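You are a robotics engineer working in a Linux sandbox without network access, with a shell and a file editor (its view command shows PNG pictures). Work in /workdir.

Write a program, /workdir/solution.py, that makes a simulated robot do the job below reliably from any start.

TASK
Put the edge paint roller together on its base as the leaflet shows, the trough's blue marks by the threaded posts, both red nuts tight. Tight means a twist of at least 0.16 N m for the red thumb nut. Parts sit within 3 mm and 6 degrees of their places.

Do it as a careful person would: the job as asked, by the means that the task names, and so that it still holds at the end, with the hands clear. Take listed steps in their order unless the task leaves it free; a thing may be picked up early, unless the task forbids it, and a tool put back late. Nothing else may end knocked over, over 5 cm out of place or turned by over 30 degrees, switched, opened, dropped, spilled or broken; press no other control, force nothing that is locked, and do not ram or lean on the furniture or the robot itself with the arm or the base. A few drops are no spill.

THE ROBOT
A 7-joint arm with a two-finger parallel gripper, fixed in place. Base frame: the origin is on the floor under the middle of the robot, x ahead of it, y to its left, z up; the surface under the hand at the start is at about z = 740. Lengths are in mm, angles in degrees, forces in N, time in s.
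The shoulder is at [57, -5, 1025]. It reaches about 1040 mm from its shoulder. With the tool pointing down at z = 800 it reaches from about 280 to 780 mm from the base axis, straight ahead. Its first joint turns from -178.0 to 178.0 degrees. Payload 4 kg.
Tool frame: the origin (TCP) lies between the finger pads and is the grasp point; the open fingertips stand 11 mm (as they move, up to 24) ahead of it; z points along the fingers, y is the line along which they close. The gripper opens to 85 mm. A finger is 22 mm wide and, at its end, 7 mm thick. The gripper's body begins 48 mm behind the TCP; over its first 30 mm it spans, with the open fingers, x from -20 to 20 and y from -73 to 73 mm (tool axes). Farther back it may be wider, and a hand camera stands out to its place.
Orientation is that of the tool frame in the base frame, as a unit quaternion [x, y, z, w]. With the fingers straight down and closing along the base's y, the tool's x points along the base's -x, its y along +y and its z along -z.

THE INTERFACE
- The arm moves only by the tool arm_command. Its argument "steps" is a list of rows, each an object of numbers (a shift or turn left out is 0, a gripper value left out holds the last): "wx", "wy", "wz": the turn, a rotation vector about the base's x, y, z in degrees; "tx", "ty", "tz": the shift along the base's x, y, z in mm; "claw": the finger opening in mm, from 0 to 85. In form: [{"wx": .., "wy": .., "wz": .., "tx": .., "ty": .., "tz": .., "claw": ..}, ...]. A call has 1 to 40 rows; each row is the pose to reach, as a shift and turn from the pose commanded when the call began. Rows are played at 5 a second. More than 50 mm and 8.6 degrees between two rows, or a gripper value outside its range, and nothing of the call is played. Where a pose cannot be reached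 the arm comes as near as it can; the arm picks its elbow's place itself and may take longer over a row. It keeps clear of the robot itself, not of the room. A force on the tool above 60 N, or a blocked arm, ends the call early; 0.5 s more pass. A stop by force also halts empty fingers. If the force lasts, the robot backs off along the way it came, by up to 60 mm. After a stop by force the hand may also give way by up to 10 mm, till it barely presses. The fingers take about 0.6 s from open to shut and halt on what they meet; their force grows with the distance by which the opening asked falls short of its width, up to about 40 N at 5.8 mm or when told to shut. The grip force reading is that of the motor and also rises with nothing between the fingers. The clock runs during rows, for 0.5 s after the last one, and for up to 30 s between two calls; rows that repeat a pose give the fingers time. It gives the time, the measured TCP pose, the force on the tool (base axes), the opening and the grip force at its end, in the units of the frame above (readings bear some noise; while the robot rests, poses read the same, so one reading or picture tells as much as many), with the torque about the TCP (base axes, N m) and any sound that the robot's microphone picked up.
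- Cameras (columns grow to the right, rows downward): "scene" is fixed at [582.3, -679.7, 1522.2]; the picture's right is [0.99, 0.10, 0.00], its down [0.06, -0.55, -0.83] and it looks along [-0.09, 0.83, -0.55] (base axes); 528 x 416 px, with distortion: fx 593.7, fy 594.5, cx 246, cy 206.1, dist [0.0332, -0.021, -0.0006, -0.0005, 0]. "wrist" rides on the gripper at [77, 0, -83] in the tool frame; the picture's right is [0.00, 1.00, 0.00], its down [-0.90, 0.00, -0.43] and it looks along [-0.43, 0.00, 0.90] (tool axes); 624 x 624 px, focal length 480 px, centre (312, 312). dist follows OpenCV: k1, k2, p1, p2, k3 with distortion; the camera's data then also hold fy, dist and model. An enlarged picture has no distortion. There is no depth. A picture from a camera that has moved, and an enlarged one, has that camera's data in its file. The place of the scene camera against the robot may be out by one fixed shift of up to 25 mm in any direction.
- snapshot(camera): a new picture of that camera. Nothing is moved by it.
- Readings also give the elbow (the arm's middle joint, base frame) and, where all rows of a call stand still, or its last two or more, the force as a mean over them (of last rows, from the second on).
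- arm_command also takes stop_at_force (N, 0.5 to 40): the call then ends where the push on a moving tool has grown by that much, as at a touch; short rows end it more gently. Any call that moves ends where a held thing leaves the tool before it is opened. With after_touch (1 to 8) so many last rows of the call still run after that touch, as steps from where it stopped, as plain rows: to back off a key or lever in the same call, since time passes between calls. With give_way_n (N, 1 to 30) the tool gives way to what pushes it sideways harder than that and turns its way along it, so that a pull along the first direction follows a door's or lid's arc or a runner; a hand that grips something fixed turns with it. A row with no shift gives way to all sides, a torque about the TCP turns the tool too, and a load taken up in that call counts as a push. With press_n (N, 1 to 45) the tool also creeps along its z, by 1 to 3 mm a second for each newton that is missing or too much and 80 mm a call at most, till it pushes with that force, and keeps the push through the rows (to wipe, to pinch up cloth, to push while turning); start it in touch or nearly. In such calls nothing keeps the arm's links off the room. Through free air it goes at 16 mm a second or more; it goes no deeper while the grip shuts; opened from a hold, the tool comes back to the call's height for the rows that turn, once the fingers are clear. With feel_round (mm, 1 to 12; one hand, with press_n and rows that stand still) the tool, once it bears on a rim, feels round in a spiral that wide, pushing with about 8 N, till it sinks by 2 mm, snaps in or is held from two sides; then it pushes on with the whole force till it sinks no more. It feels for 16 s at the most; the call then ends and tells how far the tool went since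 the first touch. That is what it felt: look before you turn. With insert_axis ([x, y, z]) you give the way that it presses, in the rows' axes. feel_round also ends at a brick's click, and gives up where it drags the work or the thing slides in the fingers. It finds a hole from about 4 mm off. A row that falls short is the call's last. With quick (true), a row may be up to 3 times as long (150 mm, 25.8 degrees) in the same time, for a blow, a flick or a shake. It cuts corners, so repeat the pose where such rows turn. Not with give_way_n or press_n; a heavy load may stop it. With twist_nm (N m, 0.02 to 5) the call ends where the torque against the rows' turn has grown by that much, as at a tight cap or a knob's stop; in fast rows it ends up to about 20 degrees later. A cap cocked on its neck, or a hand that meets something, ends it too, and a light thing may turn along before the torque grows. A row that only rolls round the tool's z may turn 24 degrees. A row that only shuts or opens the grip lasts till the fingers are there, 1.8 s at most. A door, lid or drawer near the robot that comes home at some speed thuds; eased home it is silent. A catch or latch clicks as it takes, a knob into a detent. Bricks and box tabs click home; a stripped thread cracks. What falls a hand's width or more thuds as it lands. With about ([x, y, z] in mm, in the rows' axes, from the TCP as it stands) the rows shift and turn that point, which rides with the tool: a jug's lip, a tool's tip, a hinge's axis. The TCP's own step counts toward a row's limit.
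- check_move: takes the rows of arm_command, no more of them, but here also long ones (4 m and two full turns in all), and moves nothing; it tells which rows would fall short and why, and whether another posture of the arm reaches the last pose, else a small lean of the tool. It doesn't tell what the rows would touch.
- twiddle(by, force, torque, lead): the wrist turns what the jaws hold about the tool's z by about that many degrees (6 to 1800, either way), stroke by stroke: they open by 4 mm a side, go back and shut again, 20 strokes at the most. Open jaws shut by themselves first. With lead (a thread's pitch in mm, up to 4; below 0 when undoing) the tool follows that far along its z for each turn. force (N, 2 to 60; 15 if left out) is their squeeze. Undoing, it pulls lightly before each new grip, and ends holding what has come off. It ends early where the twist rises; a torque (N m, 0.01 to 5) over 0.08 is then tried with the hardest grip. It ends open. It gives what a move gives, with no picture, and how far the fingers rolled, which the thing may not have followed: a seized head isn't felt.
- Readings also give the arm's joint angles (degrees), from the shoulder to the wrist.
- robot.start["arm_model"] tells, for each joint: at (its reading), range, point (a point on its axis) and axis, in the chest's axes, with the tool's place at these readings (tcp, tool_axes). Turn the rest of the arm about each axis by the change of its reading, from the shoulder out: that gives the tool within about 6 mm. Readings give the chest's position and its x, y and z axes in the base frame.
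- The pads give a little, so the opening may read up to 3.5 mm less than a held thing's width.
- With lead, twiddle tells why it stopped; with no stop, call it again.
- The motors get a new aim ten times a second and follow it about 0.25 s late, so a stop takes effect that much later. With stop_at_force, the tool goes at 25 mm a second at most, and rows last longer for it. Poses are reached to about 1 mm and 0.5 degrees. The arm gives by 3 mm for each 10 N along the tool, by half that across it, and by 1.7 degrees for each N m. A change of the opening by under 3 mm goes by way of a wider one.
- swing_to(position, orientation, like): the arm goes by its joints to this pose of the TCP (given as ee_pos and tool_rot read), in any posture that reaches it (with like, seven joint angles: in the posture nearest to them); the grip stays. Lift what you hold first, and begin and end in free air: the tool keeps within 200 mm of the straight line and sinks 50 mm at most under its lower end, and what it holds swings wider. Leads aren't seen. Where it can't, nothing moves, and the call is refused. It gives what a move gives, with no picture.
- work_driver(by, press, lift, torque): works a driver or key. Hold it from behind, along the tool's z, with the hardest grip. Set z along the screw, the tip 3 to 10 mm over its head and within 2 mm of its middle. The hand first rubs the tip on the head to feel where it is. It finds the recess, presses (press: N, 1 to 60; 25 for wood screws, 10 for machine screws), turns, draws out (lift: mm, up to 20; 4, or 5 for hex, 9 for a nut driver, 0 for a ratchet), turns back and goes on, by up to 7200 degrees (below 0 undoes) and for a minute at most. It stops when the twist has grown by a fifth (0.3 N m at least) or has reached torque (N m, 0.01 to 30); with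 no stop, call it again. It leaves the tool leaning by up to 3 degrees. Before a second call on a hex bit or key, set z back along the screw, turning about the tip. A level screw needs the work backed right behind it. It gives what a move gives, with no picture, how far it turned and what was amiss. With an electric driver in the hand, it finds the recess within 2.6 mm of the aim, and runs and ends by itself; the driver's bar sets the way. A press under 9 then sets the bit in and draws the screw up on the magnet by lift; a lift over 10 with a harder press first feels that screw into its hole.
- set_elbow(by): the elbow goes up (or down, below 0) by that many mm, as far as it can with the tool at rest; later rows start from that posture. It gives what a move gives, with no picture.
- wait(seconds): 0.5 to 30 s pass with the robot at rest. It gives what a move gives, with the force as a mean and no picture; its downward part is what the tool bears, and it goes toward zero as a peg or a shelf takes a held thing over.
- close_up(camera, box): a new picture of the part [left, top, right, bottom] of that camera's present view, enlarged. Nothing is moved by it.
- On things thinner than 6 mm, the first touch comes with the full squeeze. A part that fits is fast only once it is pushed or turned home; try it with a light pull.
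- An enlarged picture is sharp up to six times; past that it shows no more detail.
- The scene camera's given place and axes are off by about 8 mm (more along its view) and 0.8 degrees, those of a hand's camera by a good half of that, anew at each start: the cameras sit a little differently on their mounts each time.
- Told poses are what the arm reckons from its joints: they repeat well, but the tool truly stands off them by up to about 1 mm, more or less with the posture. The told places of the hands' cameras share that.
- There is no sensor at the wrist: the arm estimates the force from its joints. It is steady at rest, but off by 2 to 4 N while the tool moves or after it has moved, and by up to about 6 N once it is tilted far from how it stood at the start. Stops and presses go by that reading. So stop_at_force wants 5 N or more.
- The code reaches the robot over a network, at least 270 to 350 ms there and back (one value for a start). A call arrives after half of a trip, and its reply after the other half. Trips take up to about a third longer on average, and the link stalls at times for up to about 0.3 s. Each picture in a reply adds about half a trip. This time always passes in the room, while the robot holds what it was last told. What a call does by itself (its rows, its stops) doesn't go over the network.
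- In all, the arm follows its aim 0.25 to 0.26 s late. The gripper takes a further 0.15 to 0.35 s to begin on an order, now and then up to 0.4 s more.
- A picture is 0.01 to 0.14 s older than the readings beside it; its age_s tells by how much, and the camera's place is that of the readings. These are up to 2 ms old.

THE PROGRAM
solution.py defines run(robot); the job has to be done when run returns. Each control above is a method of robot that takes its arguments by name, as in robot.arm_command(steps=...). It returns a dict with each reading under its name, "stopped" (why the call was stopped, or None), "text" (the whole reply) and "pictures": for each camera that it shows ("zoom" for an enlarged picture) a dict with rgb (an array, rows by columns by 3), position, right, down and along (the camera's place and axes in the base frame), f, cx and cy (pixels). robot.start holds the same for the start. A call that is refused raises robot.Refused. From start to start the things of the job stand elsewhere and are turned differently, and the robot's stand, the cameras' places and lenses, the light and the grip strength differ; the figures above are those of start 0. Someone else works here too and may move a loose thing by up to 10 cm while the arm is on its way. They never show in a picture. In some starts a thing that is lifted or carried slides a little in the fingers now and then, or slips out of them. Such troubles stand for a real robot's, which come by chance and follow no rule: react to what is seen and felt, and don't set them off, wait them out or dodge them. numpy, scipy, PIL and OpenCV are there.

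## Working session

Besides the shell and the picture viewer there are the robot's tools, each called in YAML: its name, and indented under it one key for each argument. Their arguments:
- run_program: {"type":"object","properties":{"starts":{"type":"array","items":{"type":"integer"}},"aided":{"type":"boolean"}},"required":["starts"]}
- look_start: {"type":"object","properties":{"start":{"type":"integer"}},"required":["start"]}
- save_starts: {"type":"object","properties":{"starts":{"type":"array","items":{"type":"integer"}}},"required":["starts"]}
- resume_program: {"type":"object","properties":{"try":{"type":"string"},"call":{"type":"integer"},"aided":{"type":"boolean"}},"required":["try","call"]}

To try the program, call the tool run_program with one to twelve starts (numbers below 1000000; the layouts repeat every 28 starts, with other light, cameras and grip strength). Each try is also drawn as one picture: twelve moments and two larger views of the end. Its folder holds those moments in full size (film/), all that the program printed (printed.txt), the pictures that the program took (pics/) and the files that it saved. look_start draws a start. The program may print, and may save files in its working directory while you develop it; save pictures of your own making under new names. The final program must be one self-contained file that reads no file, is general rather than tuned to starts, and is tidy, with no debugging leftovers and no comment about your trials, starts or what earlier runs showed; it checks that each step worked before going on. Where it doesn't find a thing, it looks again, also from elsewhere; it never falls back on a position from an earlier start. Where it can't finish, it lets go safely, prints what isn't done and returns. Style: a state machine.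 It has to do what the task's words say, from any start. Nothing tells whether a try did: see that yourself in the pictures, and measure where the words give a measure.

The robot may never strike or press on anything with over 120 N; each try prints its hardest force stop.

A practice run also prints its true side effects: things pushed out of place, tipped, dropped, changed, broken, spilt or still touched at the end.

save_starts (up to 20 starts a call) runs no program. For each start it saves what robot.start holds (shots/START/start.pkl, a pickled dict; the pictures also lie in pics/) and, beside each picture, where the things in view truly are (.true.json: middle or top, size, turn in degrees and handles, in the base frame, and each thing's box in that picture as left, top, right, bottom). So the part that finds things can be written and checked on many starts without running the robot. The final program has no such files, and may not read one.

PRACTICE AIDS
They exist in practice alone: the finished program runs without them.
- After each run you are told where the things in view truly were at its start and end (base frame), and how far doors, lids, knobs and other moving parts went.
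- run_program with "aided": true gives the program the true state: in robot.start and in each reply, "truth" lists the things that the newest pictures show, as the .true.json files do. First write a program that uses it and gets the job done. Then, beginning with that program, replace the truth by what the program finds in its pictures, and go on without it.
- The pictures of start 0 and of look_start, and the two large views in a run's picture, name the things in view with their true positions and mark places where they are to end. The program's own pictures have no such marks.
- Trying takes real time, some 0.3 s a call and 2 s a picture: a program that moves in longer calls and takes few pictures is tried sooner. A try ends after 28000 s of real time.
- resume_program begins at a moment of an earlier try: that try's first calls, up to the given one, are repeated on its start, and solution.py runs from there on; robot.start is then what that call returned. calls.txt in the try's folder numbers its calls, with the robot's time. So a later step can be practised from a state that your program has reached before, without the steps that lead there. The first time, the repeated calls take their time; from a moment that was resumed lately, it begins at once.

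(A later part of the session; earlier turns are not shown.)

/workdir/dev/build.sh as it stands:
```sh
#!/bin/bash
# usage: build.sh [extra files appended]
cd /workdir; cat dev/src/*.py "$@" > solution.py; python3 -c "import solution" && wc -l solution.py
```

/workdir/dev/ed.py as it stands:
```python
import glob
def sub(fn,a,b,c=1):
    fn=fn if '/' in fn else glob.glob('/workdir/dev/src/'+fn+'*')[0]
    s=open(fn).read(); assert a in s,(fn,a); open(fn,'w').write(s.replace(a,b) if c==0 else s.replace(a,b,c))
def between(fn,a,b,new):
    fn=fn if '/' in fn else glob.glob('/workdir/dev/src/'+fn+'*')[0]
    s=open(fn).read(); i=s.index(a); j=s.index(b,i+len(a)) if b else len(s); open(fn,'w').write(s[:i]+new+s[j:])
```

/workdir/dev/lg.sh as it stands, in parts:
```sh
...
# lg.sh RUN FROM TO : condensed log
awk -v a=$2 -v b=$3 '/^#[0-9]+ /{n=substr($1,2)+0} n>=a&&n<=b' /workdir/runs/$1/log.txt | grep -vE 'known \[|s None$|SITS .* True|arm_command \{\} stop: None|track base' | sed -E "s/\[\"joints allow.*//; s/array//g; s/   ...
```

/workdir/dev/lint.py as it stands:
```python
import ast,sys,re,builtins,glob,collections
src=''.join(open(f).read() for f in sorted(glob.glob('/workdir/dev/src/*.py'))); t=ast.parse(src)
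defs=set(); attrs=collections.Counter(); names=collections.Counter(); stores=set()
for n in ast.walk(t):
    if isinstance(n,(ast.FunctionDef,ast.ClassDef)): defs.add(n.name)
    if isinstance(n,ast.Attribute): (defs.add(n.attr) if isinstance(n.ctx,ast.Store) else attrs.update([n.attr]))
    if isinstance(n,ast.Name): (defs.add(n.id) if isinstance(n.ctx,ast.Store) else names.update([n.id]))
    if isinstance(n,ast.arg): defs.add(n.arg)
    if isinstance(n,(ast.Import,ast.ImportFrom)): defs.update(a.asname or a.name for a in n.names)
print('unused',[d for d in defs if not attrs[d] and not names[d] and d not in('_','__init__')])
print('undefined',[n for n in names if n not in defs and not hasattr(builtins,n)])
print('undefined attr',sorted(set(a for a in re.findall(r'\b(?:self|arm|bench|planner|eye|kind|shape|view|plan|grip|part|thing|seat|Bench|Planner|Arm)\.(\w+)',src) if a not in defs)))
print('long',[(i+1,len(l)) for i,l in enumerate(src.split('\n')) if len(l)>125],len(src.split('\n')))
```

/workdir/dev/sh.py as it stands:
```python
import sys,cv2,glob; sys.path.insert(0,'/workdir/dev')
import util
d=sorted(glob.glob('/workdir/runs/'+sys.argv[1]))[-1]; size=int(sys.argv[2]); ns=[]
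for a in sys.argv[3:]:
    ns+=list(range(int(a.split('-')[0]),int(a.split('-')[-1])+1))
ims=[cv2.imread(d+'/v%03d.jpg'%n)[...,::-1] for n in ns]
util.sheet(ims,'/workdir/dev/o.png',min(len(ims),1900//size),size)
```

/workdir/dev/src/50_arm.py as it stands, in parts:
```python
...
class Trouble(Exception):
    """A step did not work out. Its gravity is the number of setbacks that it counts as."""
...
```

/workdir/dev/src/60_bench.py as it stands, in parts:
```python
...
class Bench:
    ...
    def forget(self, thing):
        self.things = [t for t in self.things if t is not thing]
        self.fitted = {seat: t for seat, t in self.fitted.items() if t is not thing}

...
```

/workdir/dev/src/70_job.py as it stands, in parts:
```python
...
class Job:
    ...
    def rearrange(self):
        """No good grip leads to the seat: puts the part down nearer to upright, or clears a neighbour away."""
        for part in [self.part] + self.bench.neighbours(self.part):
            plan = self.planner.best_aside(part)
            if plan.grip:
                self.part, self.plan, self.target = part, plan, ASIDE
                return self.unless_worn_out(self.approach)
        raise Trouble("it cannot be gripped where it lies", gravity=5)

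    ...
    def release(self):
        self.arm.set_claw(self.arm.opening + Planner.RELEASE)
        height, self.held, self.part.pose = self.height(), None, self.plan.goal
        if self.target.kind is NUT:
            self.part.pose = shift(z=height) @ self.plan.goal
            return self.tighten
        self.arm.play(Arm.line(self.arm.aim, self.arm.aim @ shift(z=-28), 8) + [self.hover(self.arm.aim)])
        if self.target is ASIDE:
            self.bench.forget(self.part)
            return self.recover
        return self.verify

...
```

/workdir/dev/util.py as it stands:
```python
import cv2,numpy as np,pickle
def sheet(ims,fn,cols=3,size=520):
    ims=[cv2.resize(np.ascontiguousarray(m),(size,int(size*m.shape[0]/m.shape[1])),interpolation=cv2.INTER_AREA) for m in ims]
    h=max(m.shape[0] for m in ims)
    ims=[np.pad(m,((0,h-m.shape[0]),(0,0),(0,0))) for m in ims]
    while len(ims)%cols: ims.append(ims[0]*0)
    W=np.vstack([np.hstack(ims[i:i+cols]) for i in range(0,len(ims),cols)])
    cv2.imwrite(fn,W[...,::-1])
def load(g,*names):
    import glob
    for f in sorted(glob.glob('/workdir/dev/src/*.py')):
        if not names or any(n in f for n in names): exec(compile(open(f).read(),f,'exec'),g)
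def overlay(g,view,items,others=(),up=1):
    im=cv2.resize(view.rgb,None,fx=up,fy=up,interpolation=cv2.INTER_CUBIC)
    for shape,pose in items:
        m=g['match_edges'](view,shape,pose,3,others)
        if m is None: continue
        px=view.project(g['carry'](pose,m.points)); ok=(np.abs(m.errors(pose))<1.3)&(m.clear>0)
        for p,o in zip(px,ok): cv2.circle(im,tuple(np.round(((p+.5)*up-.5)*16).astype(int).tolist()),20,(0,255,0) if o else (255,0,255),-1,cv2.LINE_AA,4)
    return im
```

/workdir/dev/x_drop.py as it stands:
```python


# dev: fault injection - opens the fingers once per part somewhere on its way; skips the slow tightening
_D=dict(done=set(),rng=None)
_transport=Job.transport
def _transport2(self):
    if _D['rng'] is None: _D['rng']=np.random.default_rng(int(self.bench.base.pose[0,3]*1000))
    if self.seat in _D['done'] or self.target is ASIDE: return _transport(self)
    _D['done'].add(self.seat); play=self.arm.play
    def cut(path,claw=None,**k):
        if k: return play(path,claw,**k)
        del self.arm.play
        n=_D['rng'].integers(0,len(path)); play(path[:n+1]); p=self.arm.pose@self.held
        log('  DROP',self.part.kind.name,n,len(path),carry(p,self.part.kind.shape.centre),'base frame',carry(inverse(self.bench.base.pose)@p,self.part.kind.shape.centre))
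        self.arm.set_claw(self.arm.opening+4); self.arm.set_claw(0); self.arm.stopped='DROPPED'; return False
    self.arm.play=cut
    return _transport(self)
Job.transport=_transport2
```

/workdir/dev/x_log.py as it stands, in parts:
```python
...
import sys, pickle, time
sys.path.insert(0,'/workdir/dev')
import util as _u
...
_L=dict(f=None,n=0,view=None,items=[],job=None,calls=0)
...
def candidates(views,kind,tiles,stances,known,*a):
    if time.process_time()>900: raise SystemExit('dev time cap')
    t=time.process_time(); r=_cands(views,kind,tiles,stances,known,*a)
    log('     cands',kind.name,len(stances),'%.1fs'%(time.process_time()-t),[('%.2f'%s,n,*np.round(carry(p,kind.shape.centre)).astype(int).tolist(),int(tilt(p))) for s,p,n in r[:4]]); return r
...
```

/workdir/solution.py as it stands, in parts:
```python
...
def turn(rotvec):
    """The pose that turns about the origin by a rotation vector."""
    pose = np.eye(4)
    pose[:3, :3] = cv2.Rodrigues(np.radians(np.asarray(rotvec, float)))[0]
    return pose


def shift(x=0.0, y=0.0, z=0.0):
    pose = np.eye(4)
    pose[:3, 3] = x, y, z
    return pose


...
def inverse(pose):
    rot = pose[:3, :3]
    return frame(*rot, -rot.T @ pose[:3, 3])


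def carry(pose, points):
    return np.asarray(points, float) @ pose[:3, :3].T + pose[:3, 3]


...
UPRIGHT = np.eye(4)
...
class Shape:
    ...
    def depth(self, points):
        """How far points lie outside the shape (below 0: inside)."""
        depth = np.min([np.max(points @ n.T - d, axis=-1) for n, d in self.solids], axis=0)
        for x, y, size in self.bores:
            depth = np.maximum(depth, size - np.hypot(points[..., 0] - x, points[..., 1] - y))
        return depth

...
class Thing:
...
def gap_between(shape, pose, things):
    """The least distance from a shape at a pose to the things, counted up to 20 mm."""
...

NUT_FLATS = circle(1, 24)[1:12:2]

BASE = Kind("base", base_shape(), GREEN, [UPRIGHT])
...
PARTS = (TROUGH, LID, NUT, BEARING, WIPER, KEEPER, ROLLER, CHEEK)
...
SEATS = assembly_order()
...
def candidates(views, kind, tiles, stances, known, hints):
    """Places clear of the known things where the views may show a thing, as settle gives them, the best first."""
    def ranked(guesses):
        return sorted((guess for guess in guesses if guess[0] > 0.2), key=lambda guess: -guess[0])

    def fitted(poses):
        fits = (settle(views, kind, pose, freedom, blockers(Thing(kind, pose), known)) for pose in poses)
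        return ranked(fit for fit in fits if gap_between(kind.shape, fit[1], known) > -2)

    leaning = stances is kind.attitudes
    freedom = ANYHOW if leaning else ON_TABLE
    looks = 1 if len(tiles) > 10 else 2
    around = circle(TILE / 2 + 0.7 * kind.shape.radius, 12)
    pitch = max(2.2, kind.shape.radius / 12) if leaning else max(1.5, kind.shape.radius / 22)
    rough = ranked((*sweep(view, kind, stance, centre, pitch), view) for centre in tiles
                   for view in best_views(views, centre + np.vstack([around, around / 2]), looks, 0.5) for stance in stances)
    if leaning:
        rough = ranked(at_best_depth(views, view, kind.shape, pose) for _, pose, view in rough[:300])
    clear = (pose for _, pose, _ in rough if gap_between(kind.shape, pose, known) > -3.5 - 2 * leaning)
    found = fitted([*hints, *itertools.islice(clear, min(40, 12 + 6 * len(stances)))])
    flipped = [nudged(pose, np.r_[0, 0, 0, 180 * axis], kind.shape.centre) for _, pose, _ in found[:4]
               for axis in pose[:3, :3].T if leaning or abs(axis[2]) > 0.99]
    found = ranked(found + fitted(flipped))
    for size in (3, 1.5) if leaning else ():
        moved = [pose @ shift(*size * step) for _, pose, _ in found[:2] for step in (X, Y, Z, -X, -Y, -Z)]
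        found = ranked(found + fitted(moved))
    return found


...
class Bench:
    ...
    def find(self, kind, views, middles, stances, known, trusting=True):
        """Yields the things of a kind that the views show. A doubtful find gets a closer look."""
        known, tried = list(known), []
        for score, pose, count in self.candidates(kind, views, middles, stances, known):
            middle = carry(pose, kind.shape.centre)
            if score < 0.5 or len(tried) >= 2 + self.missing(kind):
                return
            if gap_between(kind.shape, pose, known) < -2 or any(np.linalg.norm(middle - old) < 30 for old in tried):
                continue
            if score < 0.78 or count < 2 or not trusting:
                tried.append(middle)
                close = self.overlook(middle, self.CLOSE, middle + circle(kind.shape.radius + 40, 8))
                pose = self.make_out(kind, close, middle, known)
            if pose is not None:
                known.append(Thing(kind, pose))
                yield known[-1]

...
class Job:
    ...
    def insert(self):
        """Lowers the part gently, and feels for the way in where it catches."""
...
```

run_program:
  starts: [6,8]

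```text
start 6: the program ran to its end; ended at 1206 s after 279 calls; force stops 0; side effects: none; picture: runs/030_start6/film.png
truly, at the start (base frame, mm): roller base middle [663.0, 264.0, 780.0], turned -48.0 degrees; white paint trough middle [378.0, 300.0, 755.0], turned 61.0 degrees; roller cheek middle [599.0, 410.0, 763.0], turned 44.0 degrees; brass bearing middle [536.0, 340.0, 748.0], turned -167.0 degrees; black bearing keeper middle [686.0, 84.0, 758.0], turned -42.0 degrees; roller cheek middle [485.0, 128.0, 763.0], turned 55.0 degrees; brass bearing middle [515.0, 489.0, 748.0], turned 117.0 degrees; black bearing keeper middle [734.0, 41.0, 758.0], turned -42.0 degrees; grooved roller middle [820.0, 185.0, 768.0], turned -42.0 degrees; blue wiper middle [763.0, 122.0, 767.0], turned 48.0 degrees; trough lid middle [559.0, 130.0, 752.0], turned -54.0 degrees; red thumb nut middle [559.0, 43.0, 747.0], turned 180.0 degrees; red thumb nut middle [689.0, -39.0, 747.0], turned 60.0 degrees; roller parts board middle [763.0, 122.0, 750.0], turned -42.0 degrees
truly, at the end (base frame, mm): roller base middle [663.0, 264.0, 780.0], turned -48.0 degrees; white paint trough middle [663.0, 264.0, 769.0], turned -48.0 degrees; roller cheek middle [645.0, 305.0, 777.0], turned -48.0 degrees; brass bearing middle [644.0, 305.0, 792.0], turned 132.0 degrees; black bearing keeper middle [645.0, 304.0, 804.0], turned -48.0 degrees; roller cheek middle [701.0, 241.0, 777.0], turned -48.0 degrees; brass bearing middle [701.0, 240.0, 792.0], turned 132.0 degrees; black bearing keeper middle [702.0, 242.0, 804.0], turned -49.0 degrees; grooved roller middle [671.0, 273.0, 793.0], turned -49.0 degrees; blue wiper middle [693.0, 291.0, 779.0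], turned -48.0 degrees; trough lid middle [638.0, 243.0, 790.0], turned -48.0 degrees; red thumb nut middle [719.0, 257.0, 815.0], turned 170.0 degrees; red thumb nut middle [663.0, 320.0, 815.0], turned 39.0 degrees; leaflet middle [853.0, 442.0, 873.0], turned -54.0 degrees; brass corner stud middle [428.0, 541.0, 753.0], turned -45.0 degrees; roller parts board middle [763.0, 122.0, 750.0], turned -42.0 degrees
left cheek: the arm was stopped on its way (stopped in row 15: the held thing left the tool; the commanded pose is now the measured one)
left nut: it cannot be gripped where it lies
All parts sit in their places and both nuts are tight.

start 8: the program ran to its end; ended at 1027 s after 231 calls; force stops 0; side effects: none; picture: runs/030_start8/film.png
truly, at the start (base frame, mm): roller base middle [548.0, 296.0, 780.0], turned -48.0 degrees; white paint trough middle [339.0, 378.0, 755.0], turned -52.0 degrees; roller cheek middle [506.0, 501.0, 763.0], turned 77.0 degrees; brass bearing middle [435.0, 577.0, 748.0], turned 134.0 degrees; black bearing keeper middle [610.0, 147.0, 758.0], turned -40.0 degrees; roller cheek middle [461.0, 405.0, 763.0], turned 33.0 degrees; brass bearing middle [634.0, 412.0, 748.0], turned 98.0 degrees; black bearing keeper middle [659.0, 106.0, 758.0], turned -40.0 degrees; grooved roller middle [741.0, 252.0, 768.0], turned -40.0 degrees; blue wiper middle [686.0, 187.0, 767.0], turned 50.0 degrees; trough lid middle [419.0, 246.0, 752.0], turned -88.0 degrees; red thumb nut middle [456.0, 188.0, 747.0], turned -69.0 degrees; red thumb nut middle [515.0, 101.0, 747.0], turned 46.0 degrees
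truly, at the end (base frame, mm): roller base middle [549.0, 296.0, 780.0], turned -48.0 degrees; white paint trough middle [549.0, 296.0, 769.0], turned -48.0 degrees; roller cheek middle [587.0, 273.0, 777.0], turned -48.0 degrees; brass bearing middle [587.0, 273.0, 792.0], turned 132.0 degrees; black bearing keeper middle [530.0, 336.0, 804.0], turned -47.0 degrees; roller cheek middle [530.0, 336.0, 777.0], turned -47.0 degrees; brass bearing middle [530.0, 336.0, 792.0], turned 132.0 degrees; black bearing keeper middle [586.0, 274.0, 804.0], turned -48.0 degrees; grooved roller middle [560.0, 304.0, 793.0], turned -48.0 degrees; blue wiper middle [580.0, 324.0, 779.0], turned -48.0 degrees; trough lid middle [525.0, 274.0, 790.0], turned -48.0 degrees; red thumb nut middle [548.0, 352.0, 815.0], turned -88.0 degrees; red thumb nut middle [604.0, 290.0, 815.0], turned 37.0 degrees; brass handle collar middle [293.0, 539.0, 753.0], turned -45.0 degrees; brass cap nut middle [252.0, 502.0, 760.0], turned -45.0 degrees; roller parts board middle [686.0, 187.0, 750.0], turned -40.0 degrees
left nut: it cannot be gripped where it lies
All parts sit in their places and both nuts are tight.
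```

```bash
cd /workdir; cp solution.py dev/clean_030.py; dev/build.sh dev/x_log.py
```

```text
2158 solution.py
```

View /workdir/runs/030_start6/film.png

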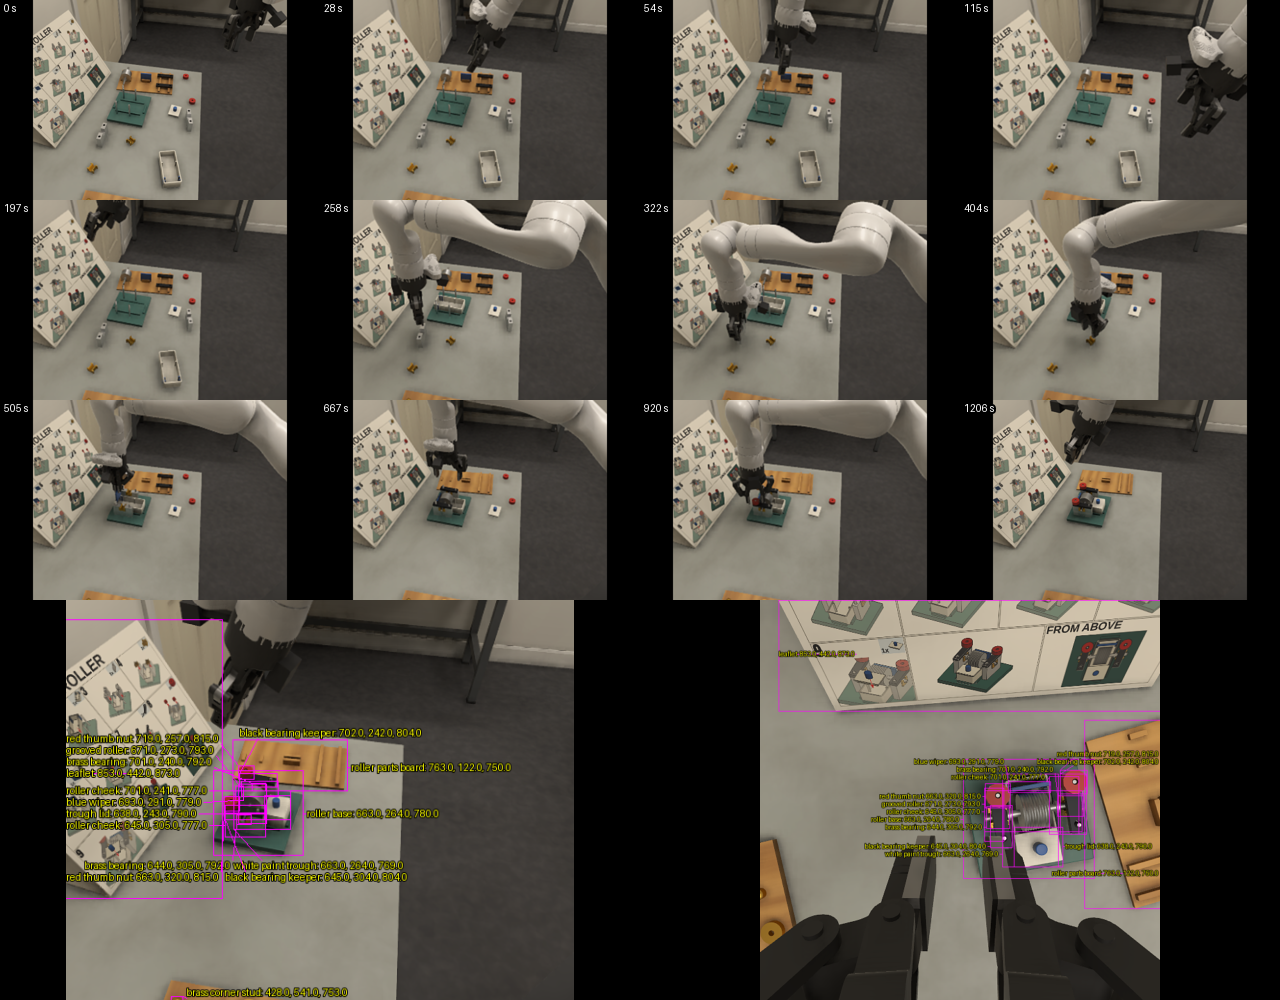

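run_program:
  starts: [8]
  aided: true

```text
start 8: the program ran to its end; ended at 1126 s after 258 calls; force stops 0; side effects: none; picture: runs/031_start8/film.png
truly, at the start (base frame, mm): roller base middle [548.0, 296.0, 780.0], turned -48.0 degrees; white paint trough middle [339.0, 378.0, 755.0], turned -52.0 degrees; roller cheek middle [506.0, 501.0, 763.0], turned 77.0 degrees; brass bearing middle [435.0, 577.0, 748.0], turned 134.0 degrees; black bearing keeper middle [610.0, 147.0, 758.0], turned -40.0 degrees; roller cheek middle [461.0, 405.0, 763.0], turned 33.0 degrees; brass bearing middle [634.0, 412.0, 748.0], turned 98.0 degrees; black bearing keeper middle [659.0, 106.0, 758.0], turned -40.0 degrees; grooved roller middle [741.0, 252.0, 768.0], turned -40.0 degrees; blue wiper middle [686.0, 187.0, 767.0], turned 50.0 degrees; trough lid middle [419.0, 246.0, 752.0], turned -88.0 degrees; red thumb nut middle [456.0, 188.0, 747.0], turned -69.0 degrees; red thumb nut middle [515.0, 101.0, 747.0], turned 46.0 degrees
truly, at the end (base frame, mm): roller base middle [548.0, 296.0, 780.0], turned -48.0 degrees; white paint trough middle [549.0, 296.0, 769.0], turned -48.0 degrees; roller cheek middle [587.0, 274.0, 777.0], turned -48.0 degrees; brass bearing middle [587.0, 274.0, 792.0], turned 132.0 degrees; black bearing keeper middle [530.0, 337.0, 804.0], turned -48.0 degrees; roller cheek middle [531.0, 336.0, 777.0], turned -48.0 degrees; brass bearing middle [531.0, 336.0, 792.0], turned 132.0 degrees; black bearing keeper middle [586.0, 275.0, 804.0], turned -48.0 degrees; grooved roller middle [559.0, 305.0, 793.0], turned -48.0 degrees; blue wiper middle [579.0, 323.0, 779.0], turned -48.0 degrees; trough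 lid middle [526.0, 275.0, 790.0], turned -48.0 degrees; red thumb nut middle [548.0, 352.0, 815.0], turned -83.0 degrees; red thumb nut middle [604.0, 290.0, 815.0], turned 39.0 degrees; brass handle collar middle [293.0, 539.0, 753.0], turned -45.0 degrees; brass cap nut middle [252.0, 502.0, 760.0], turned -45.0 degrees; roller parts board middle [686.0, 187.0, 750.0], turned -40.0 degrees
All parts sit in their places and both nuts are tight.
```

```bash
cd /workdir; grep -nE 'cands|MADE|truth|known|review|rearrange|plan nut' runs/031_start8/log.txt | sed -E "s/array//g; s/  +/ /g; s/'//g" | cut -c1-230 | head -60
```

```text
3: cands base 1 2.9s [(0.92, 3, 548, 296, 780, 0), (0.71, 3, 549, 296, 780, 0), (0.53, 3, 568, 313, 780, 0), (0.38, 3, 567, 312, 780, 0)]
4: review [548.13 296.23 779.6 ] 6 from v12
5: cands parts board 1 3.0s [(0.86, 3, 686, 188, 749, 0), (0.60, 3, 686, 188, 749, 0), (0.53, 3, 698, 202, 749, 0), (0.53, 3, 698, 202, 749, 0)]
6: cands trough 1 15.8s [(0.96, 3, 339, 379, 755, 0), (0.41, 3, 339, 380, 755, 0), (0.40, 3, 339, 378, 755, 0), (0.39, 3, 339, 378, 755, 0)]
7: cands lid 1 17.7s [(0.99, 3, 419, 246, 752, 0), (0.99, 3, 419, 246, 752, 0), (0.38, 1, 871, 391, 752, 0), (0.38, 1, 871, 391, 752, 0)]
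8: cands nut 1 1.2s [(0.99, 3, 456, 189, 748, 0), (0.99, 3, 456, 189, 748, 0), (0.99, 3, 456, 189, 747, 0), (0.98, 3, 456, 189, 747, 0)]
9: cands bearing 1 1.9s [(0.90, 2, 435, 577, 747, 0), (0.90, 2, 435, 577, 747, 0), (0.87, 3, 633, 413, 748, 0), (0.86, 3, 633, 413, 748, 0)]
10: cands wiper 1 2.3s [(0.90, 3, 686, 188, 766, 0), (0.86, 3, 686, 188, 766, 0), (0.77, 3, 686, 188, 774, 0), (0.77, 3, 686, 188, 774, 0)]
11: cands keeper 1 9.9s [(0.97, 3, 659, 106, 757, 0), (0.97, 3, 659, 106, 757, 0), (0.95, 3, 610, 148, 757, 0), (0.95, 3, 610, 148, 757, 0)]
12: cands roller 1 9.7s [(0.72, 3, 740, 252, 767, 0), (0.71, 3, 740, 252, 767, 0), (0.57, 3, 739, 251, 775, 0), (0.55, 3, 739, 251, 775, 0)]
13: cands roller 1 1.2s [(0.89, 3, 741, 253, 767, 0), (0.89, 3, 741, 253, 767, 0), (0.89, 3, 741, 253, 767, 0), (0.89, 3, 741, 253, 767, 0)]
14: MADE OUT v21 roller [739.95 251.94 767.19] -> (([740.94, 252.56, 767.32]), ([-0., 0., 1.]))
15: truth [([741.0, 252.0, 768.0], 0, -40.0)]
16: cands cheek 1 13.3s [(0.89, 3, 506, 501, 763, 0), (0.89, 3, 506, 501, 763, 0), (0.82, 3, 461, 405, 763, 0), (0.82, 3, 461, 405, 763, 0)]
17: known [(base, 548, 296, 780, 0), (parts board, 686, 188, 749, 0), (trough, 339, 379, 755, 0), (lid, 419, 246, 752, 0), (nut, 456, 189, 748, 0), (nut, 456, 189, 748, 0), (bearing, 435, 577, 747, 0), (bearing, 633, 413, 748, 0),
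207: plan nut [455.78 188.69 747.58] 12 576 [-0. -0. 1.] 1.4s None
208: plan nut [455.78 188.7 747.6 ] 12 576 [-0. -0. 1.] 1.4s None
209:#156 t=474 rearrange [left nut] w=74.8 
210: plan nut [455.78 188.69 747.58] 12 0 [0. 0. 1.] 0.0s None
211: plan nut [455.78 188.69 747.58] 576 0 [0. 0.26 0.97] 0.0s None
212: plan nut [455.78 188.69 747.58] 288 0 [0. 0.5 0.87] 0.0s None
213: plan nut [455.78 188.69 747.58] 96 0 [0. 0.71 0.71] 0.0s None
214: plan nut [455.78 188.69 747.58] 12 0 [0. 0. 1.] 0.0s None
215: plan nut [455.78 188.69 747.58] 576 0 [0. 0.26 0.97] 0.0s None
216: plan nut [455.78 188.69 747.58] 192 0 [0. 0.5 0.87] 0.0s None
217: plan nut [455.78 188.69 747.58] 192 0 [0. 0.71 0.71] 0.0s None
218: plan nut [455.78 188.69 747.58] 12 0 [0. 0. 1.] 0.0s None
219: plan nut [455.78 188.69 747.58] 576 0 [0. 0.26 0.97] 0.0s None
220: plan nut [455.78 188.69 747.58] 288 0 [0. 0.5 0.87] 0.0s None
221: plan nut [455.78 188.69 747.58] 192 0 [0. 0.71 0.71] 0.0s None
222: plan nut [455.78 188.69 747.58] 24 0 [0.71 0.71 0. ] 0.0s None
223: plan nut [455.78 188.69 747.58] 24 0 [ 0.68 0.68 -0.26] 0.0s None
224: plan nut [455.78 188.69 747.58] 48 0 [0.71 0.71 0. ] 0.0s None
225: plan nut [455.78 188.69 747.58] 48 0 [ 0.68 0.68 -0.26] 0.0s None
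226: plan nut [455.78 188.69 747.58] 24 0 [0.71 0.71 0. ] 0.0s None
227: plan nut [455.78 188.69 747.58] 24 0 [ 0.68 0.68 -0.26] 0.0s None
228: plan nut [455.78 188.69 747.58] 12 0 [ 0. 0. -1.] 0.0s None
229: plan nut [455.78 188.69 747.58] 576 0 [ 0. 0.26 -0.97] 0.0s None
230: plan nut [455.78 188.69 747.58] 288 0 [ 0. 0.5 -0.87] 0.0s None
231: plan nut [455.78 188.69 747.58] 96 0 [ 0. 0.71 -0.71] 0.0s None
232: plan nut [455.78 188.69 747.58] 12 0 [ 0. 0. -1.] 0.0s None
233: plan nut [455.78 188.69 747.58] 576 0 [ 0. 0.26 -0.97] 0.0s None
234: plan nut [455.78 188.69 747.58] 192 0 [ 0. 0.5 -0.87] 0.0s None
235: plan nut [455.78 188.69 747.58] 192 0 [ 0. 0.71 -0.71] 0.0s None
236: plan nut [455.78 188.69 747.58] 12 0 [ 0. 0. -1.] 0.0s None
237: plan nut [455.78 188.69 747.58] 576 0 [ 0. 0.26 -0.97] 0.0s None
238: plan nut [455.78 188.69 747.58] 288 0 [ 0. 0.5 -0.87] 0.0s None
239: plan nut [455.78 188.69 747.58] 192 0 [ 0. 0.71 -0.71] 0.0s None
259: review [403.8 494.29 751.81] 3 from v51
260: cands lid 1 1.8s [(0.99, 3, 404, 494, 752, 0), (0.99, 3, 404, 494, 752, 0)]
261: cands lid 4 1.9s [(0.96, 3, 404, 494, 752, 0), (0.96, 3, 404, 494, 752, 0), (0.96, 3, 404, 494, 752, 0), (0.96, 3, 404, 494, 752, 0)]
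262: MADE OUT v57 lid [403.66 494.49 752.4 ] -> (([403.51, 494.41, 752.01]), ([0., 0., 1.]))
263: truth [([404.0, 494.0, 752.0], 0, -60.0)]
264: cands nut 1 0.3s [(0.26, 2, 547, 353, 815, 0), (0.25, 2, 547, 353, 815, 0), (0.23, 2, 546, 353, 822, 0)]
265: cands nut 2 0.3s [(0.26, 2, 547, 353, 815, 0), (0.25, 2, 547, 353, 815, 0), (0.23, 2, 546, 353, 822, 0)]
266: cands nut 23 0.1s []
267: known [(base, 548, 296, 779, 0), (parts board, 686, 188, 749, 0), (nut, 456, 189, 748, 0), (lid, 404, 494, 752, 0)]
275: plan nut [455.78 188.7 747.6 ] 12 576 [-0. -0. 1.] 0.4s cost 3.7 w 25/41 lean 0 -> 0
302: review [578.73 296.24 779.79] 6 from v63
303: cands nut 1 1.2s [(0.90, 3, 515, 102, 747, 0), (0.90, 3, 515, 102, 747, 0), (0.58, 1, 901, 422, 747, 0), (0.53, 1, 901, 422, 747, 0)]
```

```bash
cd /workdir; cat > /tmp/e3.py <<'EOF'
import sys; sys.path.insert(0,'/workdir/dev')
from ed import *
sub('24_','''NUT_FLATS =''','''def clashes(shape, pose, things, slack=2.0):
    """Whether a shape at a pose would cut into one of the things, or take the same place."""
    inside = carry(pose, shape.inside)
    return gap_between(shape, pose, things) < -slack or any(
        np.mean(thing.kind.shape.depth(carry(inverse(thing.pose), inside)) < 0) > 0.1 * slack + 0.1 for thing in things)


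NUT_FLATS =''')
sub('40_','if gap_between(kind.shape, fit[1], known) > -2)','if not clashes(kind.shape, fit[1], known))')
sub('40_','if gap_between(kind.shape, pose, known) > -3.5 - 2 * leaning)','if not clashes(kind.shape, pose, known, 3.5 + 2 * leaning))')
sub('60_','if gap_between(kind.shape, pose, known) < -2 or','if clashes(kind.shape, pose, known) or')
sub('/workdir/dev/x_log.py','time.process_time()>900','time.process_time()>_L.get("cap",900)',0)
EOF
python3 /tmp/e3.py 2>&1 | cut -c1-200 | tail -3; echo '_L["cap"]=2400' >> dev/x_drop.py; dev/build.sh; python3 dev/lint.py | cut -c1-200; python3 - <<'EOF'
from solution import *
for k in PARTS:
    print(k.name,len(k.shape.inside),[clashes(k.shape,shift(*d)@turn(a*Z),[Thing(k,UPRIGHT)]) for d,a in (((0,0,0),0),((1,.5,0),2),((2,1,1),15),((0,0,0),90),((0,0,6),0))])
T=[Thing(s.kind,s.pose) for s in SEATS]+[Thing(BASE,UPRIGHT)]
print([(t.kind.name,clashes(t.kind.shape,shift(.7,.7,-.5)@t.pose,[o for o in T if o is not t])) for t in T])
EOF
cat dev/t_re.py | cut -c1-250
```

```text
2043 solution.py
unused []
undefined ['refusal', 'trouble']
undefined attr []
long [] 2044
trough 40 [True, True, True, False, True]
lid 40 [np.True_, np.True_, np.True_, np.True_, np.True_]
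nut 40 [True, True, True, True, np.True_]
bearing 40 [np.True_, np.True_, True, np.True_, True]
wiper 40 [np.True_, np.True_, np.True_, np.True_, np.True_]
keeper 40 [np.True_, np.True_, np.True_, np.True_, False]
roller 40 [np.True_, np.True_, np.True_, np.True_, np.True_]
cheek 40 [np.True_, np.True_, np.True_, np.True_, np.True_]
[('trough', False), ('cheek', False), ('cheek', False), ('bearing', False), ('bearing', False), ('wiper', False), ('roller', False), ('keeper', False), ('keeper', False), ('nut', False), ('nut', False), ('lid', False), ('base', False)]
from t_plan import *
rng=np.random.default_rng(1)
for kind in PARTS[int(sys.argv[1])::2]:
  for si,stance in enumerate(kind.stances[1:],1):
   for rep in range(2):
    j=layout(int(rng.integers(28))); b=j.bench
    for seat in SEATS:
        if seat.kind is kind: break
        t=b.loose(seat.kind)[0]; t.pose=b.base.pose@seat.pose; b.fitted[seat]=t
    t=b.loose(kind)[0]
    for o in b.loose(kind)[1:]: b.forget(o)
    t.pose=kind.resting(shift(*b.free_spots(t)[-1])@turn(rng.uniform(0,360)*Z)@stance,740); o=[]; t0=time.time()
    for it in range(5):
        st=j.choose()
        try:
            if st==j.rearrange: st()
        except Trouble: o.append('FAIL'); break
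        p=j.plan; o.append('%s w%.0f c%.0f L%.0f/%.0f'%('park %s'%p.goal[2,:3].round(1) if j.target is ASIDE else 'SEAT',p.grip.width,p.cost,180-tilt(t.pose@p.grip.pose),180-tilt(p.goal@p.grip.pose)))
        if j.target is not ASIDE: break
        # settle
        g=p.goal
        for k in range(200):
            c=min([g]+[turn(a)@g for a in circle(1,8)],key=kind.weight_height)
            if c is g: break
            g=c
        t.pose=kind.resting(shift(*(carry(p.goal,kind.shape.centre)-carry(g,kind.shape.centre)))@g,740)
    print(kind.name,stance[2,:3].round(1),' | '.join(o),'%.0fs'%(time.time()-t0),flush=True)
```

```bash
cd /workdir; cat > /tmp/e4.py <<'EOF'
import sys; sys.path.insert(0,'/workdir/dev')
from ed import *
sub('70_','''        raise Trouble("it cannot be gripped where it lies", gravity=5)''','''        self.bench.forget(self.part)
        raise Trouble("it cannot be gripped where it lies", gravity=5)''')
EOF
grep -c clashes dev/src/*.py | grep -v :0; grep -B1 "cannot be gripped" dev/src/70_job.py | grep -q forget || python3 /tmp/e4.py; dev/build.sh dev/x_log.py dev/x_drop.py
```

```text
dev/src/24_kinds.py:1
dev/src/40_find.py:2
dev/src/60_bench.py:1
2185 solution.py
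```

run_program:
  starts: [3,20]
  aided: true

```text
start 3: the program ran to its end; ended at 2881 s after 956 calls; force stops 0; side effects: none; picture: runs/032_start3/film.png
truly, at the start (base frame, mm): roller base middle [435.0, 363.0, 780.0], turned -48.0 degrees; white paint trough middle [247.0, 344.0, 755.0], turned -116.0 degrees; roller cheek middle [296.0, 497.0, 763.0], turned -59.0 degrees; brass bearing middle [408.0, 592.0, 748.0], turned 68.0 degrees; black bearing keeper middle [545.0, 232.0, 758.0], turned -49.0 degrees; roller cheek middle [536.0, 432.0, 763.0], turned -134.0 degrees; brass bearing middle [379.0, 481.0, 748.0], turned -116.0 degrees; black bearing keeper middle [586.0, 184.0, 758.0], turned -49.0 degrees; grooved roller middle [690.0, 316.0, 768.0], turned -49.0 degrees; blue wiper middle [626.0, 260.0, 767.0], turned 41.0 degrees; trough lid middle [323.0, 234.0, 752.0], turned 143.0 degrees; red thumb nut middle [453.0, 117.0, 747.0], turned 23.0 degrees; red thumb nut middle [594.0, 69.0, 747.0], turned -6.0 degrees; roller parts board middle [626.0, 260.0, 750.0], turned -49.0 degrees
truly, at the end (base frame, mm): roller base middle [432.0, 360.0, 780.0], turned -51.0 degrees; white paint trough middle [432.0, 360.0, 769.0], turned -51.0 degrees; roller cheek middle [415.0, 401.0, 777.0], turned -51.0 degrees; brass bearing middle [298.0, 439.0, 748.0], turned 30.0 degrees; black bearing keeper middle [463.0, 316.0, 762.0], turned -49.0 degrees; roller cheek middle [468.0, 335.0, 777.0], turned 129.0 degrees; brass bearing middle [416.0, 401.0, 792.0], turned -51.0 degrees; black bearing keeper middle [584.0, 181.0, 758.0], turned -49.0 degrees; grooved roller middle [446.0, 365.0, 791.0], turned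 -50.0 degrees; blue wiper middle [463.0, 385.0, 779.0], turned -51.0 degrees; trough lid middle [323.0, 234.0, 752.0], turned 143.0 degrees; red thumb nut middle [453.0, 117.0, 747.0], turned 23.0 degrees; red thumb nut middle [594.0, 69.0, 747.0], turned -6.0 degrees; brass handle collar middle [222.0, 539.0, 753.0], turned -45.0 degrees; brass cap nut middle [181.0, 502.0, 760.0], turned -45.0 degrees; brass corner stud middle [254.0, 580.0, 753.0], turned -45.0 degrees
truly, parts that move: vanity case lid turns from 0 (shut) to 102 (open) degrees: 102 at the start, 102 to 102 on the way, 102 at the end
trough: the arm was stopped on its way (DROPPED)
left cheek: the arm was stopped on its way (DROPPED)
right cheek: the arm was stopped on its way (DROPPED)
right cheek: it is not where it was
left bearing: the arm was stopped on its way (DROPPED)
right bearing: the arm was stopped on its way (DROPPED)
wiper: the arm was stopped on its way (DROPPED)
roller: the arm was stopped on its way (DROPPED)
left keeper: the arm was stopped on its way (DROPPED)
left keeper: the hand could not rise (stopped in row 5: the held thing left the tool; the commanded pose is now the measured one)
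right bearing: it is no longer in its seat
roller: it is no longer in its seat
Not done: right bearing, roller, left keeper, right keeper, left nut, right nut, lid

start 20: the program ran to its end; ended at 2219 s after 679 calls; force stops 0; side effects: none; picture: runs/032_start20/film.png
truly, at the start (base frame, mm): roller base middle [631.0, 235.0, 780.0], turned -45.0 degrees; white paint trough middle [374.0, 292.0, 755.0], turned 95.0 degrees; roller cheek middle [710.0, 351.0, 763.0], turned -86.0 degrees; brass bearing middle [646.0, 409.0, 748.0], turned 55.0 degrees; black bearing keeper middle [695.0, 83.0, 758.0], turned -46.0 degrees; roller cheek middle [551.0, 345.0, 763.0], turned -67.0 degrees; brass bearing middle [472.0, 330.0, 748.0], turned 82.0 degrees; black bearing keeper middle [740.0, 38.0, 758.0], turned -46.0 degrees; grooved roller middle [835.0, 176.0, 768.0], turned -46.0 degrees; blue wiper middle [774.0, 116.0, 767.0], turned 44.0 degrees; trough lid middle [521.0, 447.0, 752.0], turned 163.0 degrees; red thumb nut middle [481.0, 137.0, 747.0], turned 89.0 degrees; red thumb nut middle [676.0, -65.0, 747.0], turned -13.0 degrees; brass cap nut middle [283.0, 471.0, 760.0], turned -45.0 degrees; brass cap nut middle [322.0, 431.0, 760.0], turned -45.0 degrees; closing tab middle [295.0, 719.0, 947.0], turned to 85.0 degrees (shut 0.0, open 100.0)
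truly, at the end (base frame, mm): roller base middle [631.0, 235.0, 780.0], turned -45.0 degrees; white paint trough middle [631.0, 236.0, 769.0], turned -45.0 degrees; roller cheek middle [669.0, 214.0, 777.0], turned -44.0 degrees; brass bearing middle [670.0, 214.0, 792.0], turned 137.0 degrees; black bearing keeper middle [670.0, 215.0, 804.0], turned 136.0 degrees; roller cheek middle [610.0, 273.0, 777.0], turned -45.0 degrees; brass bearing middle [610.0, 273.0, 792.0], turned -45.0 degrees; black bearing keeper middle [611.0, 275.0, 804.0], turned -45.0 degrees; grooved roller middle [641.0, 243.0, 793.0], turned -45.0 degrees; blue wiper middle [660.0, 264.0, 779.0], turned 134.0 degrees; trough lid middle [609.0, 213.0, 790.0], turned 135.0 degrees; red thumb nut middle [687.0, 232.0, 815.0], turned 43.0 degrees; red thumb nut middle [627.0, 291.0, 815.0], turned 4.0 degrees; leaflet middle [776.0, 543.0, 873.0], turned -35.0 degrees; brass handle collar middle [363.0, 468.0, 753.0], turned -45.0 degrees; brass corner stud middle [396.0, 509.0, 753.0], turned -45.0 degrees
truly, parts that move: closing tab turns from 0 (shut) to 100 (open) degrees: 85 at the start, 85 to 85 on the way, 85 at the end; vanity case lid turns from 0 (shut) to 102 (open) degrees: 102 at the start, 102 to 102 on the way, 102 at the end
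trough: the arm was stopped on its way (DROPPED)
left cheek: the arm was stopped on its way (DROPPED)
right cheek: the arm was stopped on its way (DROPPED)
left bearing: the arm was stopped on its way (DROPPED)
left bearing: the arm was stopped on its way (stopped in row 31: the held thing left the tool; the commanded pose is now the measured one)
left bearing: the arm was stopped on its way (stopped in row 19: the held thing left the tool; the commanded pose is now the measured one)
right bearing: the arm was stopped on its way (DROPPED)
wiper: the arm was stopped on its way (DROPPED)
roller: the arm was stopped on its way (DROPPED)
left keeper: the arm was stopped on its way (DROPPED)
right keeper: the arm was stopped on its way (DROPPED)
left nut: the arm was stopped on its way (DROPPED)
right nut: the arm was stopped on its way (stopped in row 26: the held thing left the tool; the commanded pose is now the measured one)
right nut: the arm was stopped on its way (DROPPED)
lid: the arm was stopped on its way (DROPPED)
All parts sit in their places and both nuts are tight.
```

```bash
cd /workdir; n=$(grep -n "DROP keeper" runs/032_start3/log.txt | cut -d: -f1); tail -n +$((n-1)) runs/032_start3/log.txt | grep -vE 'known \[|s None$|SITS .* True|arm_command \{\} stop: None|track base|cands' | sed -E "s/\[\"joints allow.*//; s/array//g; s/  +/ /g; s/'//g" | cut -c1-170 | head -75
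```

```text
 #492 arm_command {stop_at_force: 12} stop: None z 792.4 F [2.1, -0.6, -3.3] w 67.9 39.3 {}
 DROP keeper 6 17 [525.19 257.34 848.16] base frame [138.21 -1.62 107.95]
 TROUBLE the arm was stopped on its way (DROPPED)
#495 t=1417 recover [left keeper] w=0.0 h=44.3
 review [525.59 258.14 848.26] 3 from v171
 MADE OUT v177 keeper [461.78 355.43 804.87] -> None
 truth [([468.0, 321.0, 762.0], 90, 46.0), ([584.0, 181.0, 758.0], 0, -49.0)]
 MADE OUT v181 keeper [468.19 320.93 765.68] -> (([468.49, 320.93, 763.37]), ([ 1., 0., -0.]))
 truth [([468.0, 321.0, 762.0], 90, 46.0), ([584.0, 181.0, 758.0], 0, -49.0)]
#519 t=1483 inspect [left keeper] w=85.3 
#523 t=1494 choose [left keeper] w=85.3 
 plan keeper [584.41 180.31 757.47] 4 192 [-0. 0. 1.] 0.1s cost 7.0 w 68/84 lean 0 -> 0
#523 t=1494 rearrange [left keeper] w=85.3 
 plan keeper [468.49 320.93 763.37] 192 33 [0. 0.26 0.97] 0.1s cost 33.1 w 68/84 lean 45 -> 30
 plan keeper [468.49 320.93 763.37] 96 33 [0. 0.5 0.87] 0.2s cost 29.0 w 68/84 lean 45 -> 15
 plan keeper [468.49 320.93 763.37] 32 33 [0. 0.71 0.71] 0.3s cost 24.9 w 68/84 lean 45 -> 0
#523 t=1494 approach [left keeper] w=85.3 
 v184 track keeper 0.88 [-0.58 -0.55 -0.07 -0.1 -0.01 -0. ]
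#525 t=1508 grasp [left keeper] w=85.3 
 #526 arm_command {stop_at_force: 9} stop: None z 773.2 F [3.4, -0.1, -1.0] w 85.3 0.1 {}
#527 t=1514 transport [left keeper] w=67.9 h=17.8
 #528 arm_command {stop_at_force: 12} stop: row 5: the held thing left the too z 796.9 F [8.9, 5.1, -2.4] w 24.1 39.6 {}
 TROUBLE the hand could not rise (stopped in row 5: the held thing left the tool; the commanded pose is now the measured one)
#528 t=1517 recover [left keeper] w=24.1 h=40.3
 #529 arm_command {stop_at_force: 12} stop: None z 799.0 F [9.6, 4.7, -7.2] w 24.1 39.2 {}
 OFF [-0.2 -0.1 -2.9 -0.26 -0.05 0.1 ] q [ 7.7 59.5 -12.8 76.1 -31.1 67.8 132.6] posture [153.95 72.54 139.16] 
#529 t=1518 transport [left keeper] w=24.1 h=42.3
 #530 arm_command {stop_at_force: 12} stop: None z 820.3 F [4.5, 1.6, -4.7] w 24.1 38.9 {}
 OFF [-4.4 -0.8 -1.6 -0.25 0.42 0.58] q [ 7.6 57.5 -13.1 76.2 -30.7 69.8 131.4] posture [153.61 74.06 137.77] 
 OFF [-2.32 0.12 6.85 -0.56 -0.23 -0.42] q [100.8 43.8 33.3 120.8 41.6 0.8 88.8] posture [359.08 21.58 39.05] 
#531 t=1528 align [left keeper] w=24.1 h=20.8
 v185 track keeper 0.21 [ 0.27 0.16 -0. -0.19 0.66 0.18]
#532 t=1528 lower [left keeper] w=24.1 h=20.8
 #533 arm_command {stop_at_force: 5} stop: row 4: the force on the tool chang z 779.6 F [3.9, -0.3, 0.1] w 24.1 38.1 {}
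#533 t=1530 release [left keeper] w=24.1 h=0.0
#535 t=1534 recover [left keeper] w=29.6 
 review [286.04 447.74 762.84] 3 from v186
 MADE OUT v192 keeper [399.84 375.41 807.85] -> (([402.64, 375.11, 767.35]), ([ 1., -0., 0.]))
 truth [([463.0, 316.0, 762.0], 90, -49.0), ([584.0, 181.0, 758.0], 0, -49.0)]
#553 t=1579 inspect [left keeper] w=85.3 
 SITS right bearing False sup 0.29 [1.16 0.85]
 TROUBLE it is no longer in its seat
#557 t=1600 recover [right bearing] w=85.3 
 review [467.72 336.71 791.39] 3 from v195
 MADE OUT v201 bearing [416.04 400.79 807.04] -> None
 truth [([285.0, 447.0, 748.0], 0, 29.0), ([416.0, 401.0, 792.0], 3, -51.0)]
 MADE OUT v205 bearing [416.22 400.73 807.27] -> None
 truth [([285.0, 447.0, 748.0], 0, 29.0), ([416.0, 401.0, 792.0], 3, -51.0)]
#581 t=1670 inspect [right bearing] w=85.3 
#585 t=1708 choose [right bearing] w=85.3 
#585 t=1708 search [right bearing] w=85.3 
 review [407.75 377.4 779.62] 6 from v208
 MADE OUT v217 bearing [285.65 446.99 747.8 ] -> (([285.28, 447.24, 747.85]), ([-0., -0., 1.]))
 truth [([285.0, 447.0, 748.0], 0, 29.0), ([416.0, 401.0, 792.0], 3, -51.0)]
#605 t=1753 choose [right bearing] w=85.3 
#605 t=1753 rearrange [right bearing] w=85.3 
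 plan bearing [285.28 447.24 747.85] 12 782 [0. 0. 1.] 1.9s cost 2.8 w 21/37 lean 0 -> 0
 plan bearing [285.28 447.24 747.85] 96 782 [0. 0.26 0.97] 10.4s cost 5.8 w 21/37 lean 8 -> 8
 plan bearing [285.28 447.24 747.85] 48 782 [0. 0.5 0.87] 4.2s cost 11.1 w 21/37 lean 23 -> 8
 plan bearing [285.28 447.24 747.85] 16 782 [0. 0.71 0.71] 1.2s cost 21.0 w 21/37 lean 23 -> 23
#605 t=1753 approach [right bearing] w=85.3 
 v218 track bearing 0.89 [ 0.18 0.4 -0.59 0.02 0.01 -0.14]
#607 t=1785 grasp [right bearing] w=37.7 
 #608 arm_command {stop_at_force: 9} stop: None z 767.6 F [2.6, 0.1, -1.5] w 37.7 0.0 {}
#609 t=1790 transport [right bearing] w=20.9 h=0.1
 #610 arm_command {stop_at_force: 12} stop: None z 787.2 F [2.9, 0.7, -3.0] w 20.9 38.9 {}
#611 t=1796 align [right bearing] w=20.9 h=14.1
 v219 track bearing 0.87 [-1.89 0.97 -0.07 0.06 0.17 -0.21]
#612 t=1796 lower [right bearing] w=20.9 h=13.2
 #613 arm_command {stop_at_force: 5} stop: None z 767.6 F [3.0, 0.8, -0.4] w 20.9 38.7 {}
#613 t=1799 release [right bearing] w=20.9 h=0.0
#615 t=1802 recover [right bearing] w=27.3 
 review [297.26 440.22 746.87] 3 from v220
 MADE OUT v226 bearing [297.69 439.06 748.03] -> (([297.88, 438.97, 747.81]), ([-0., -0., 1.]))
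 truth [([298.0, 439.0, 748.0], 0, 30.0), ([416.0, 401.0, 792.0], 3, -51.0)]
```

```bash
cd /workdir; python3 dev/sh.py 032_start3 420 179 181 184 185 193 194 2>&1 | tail -2 | cut -c1-200
```

```text
(no output)
```

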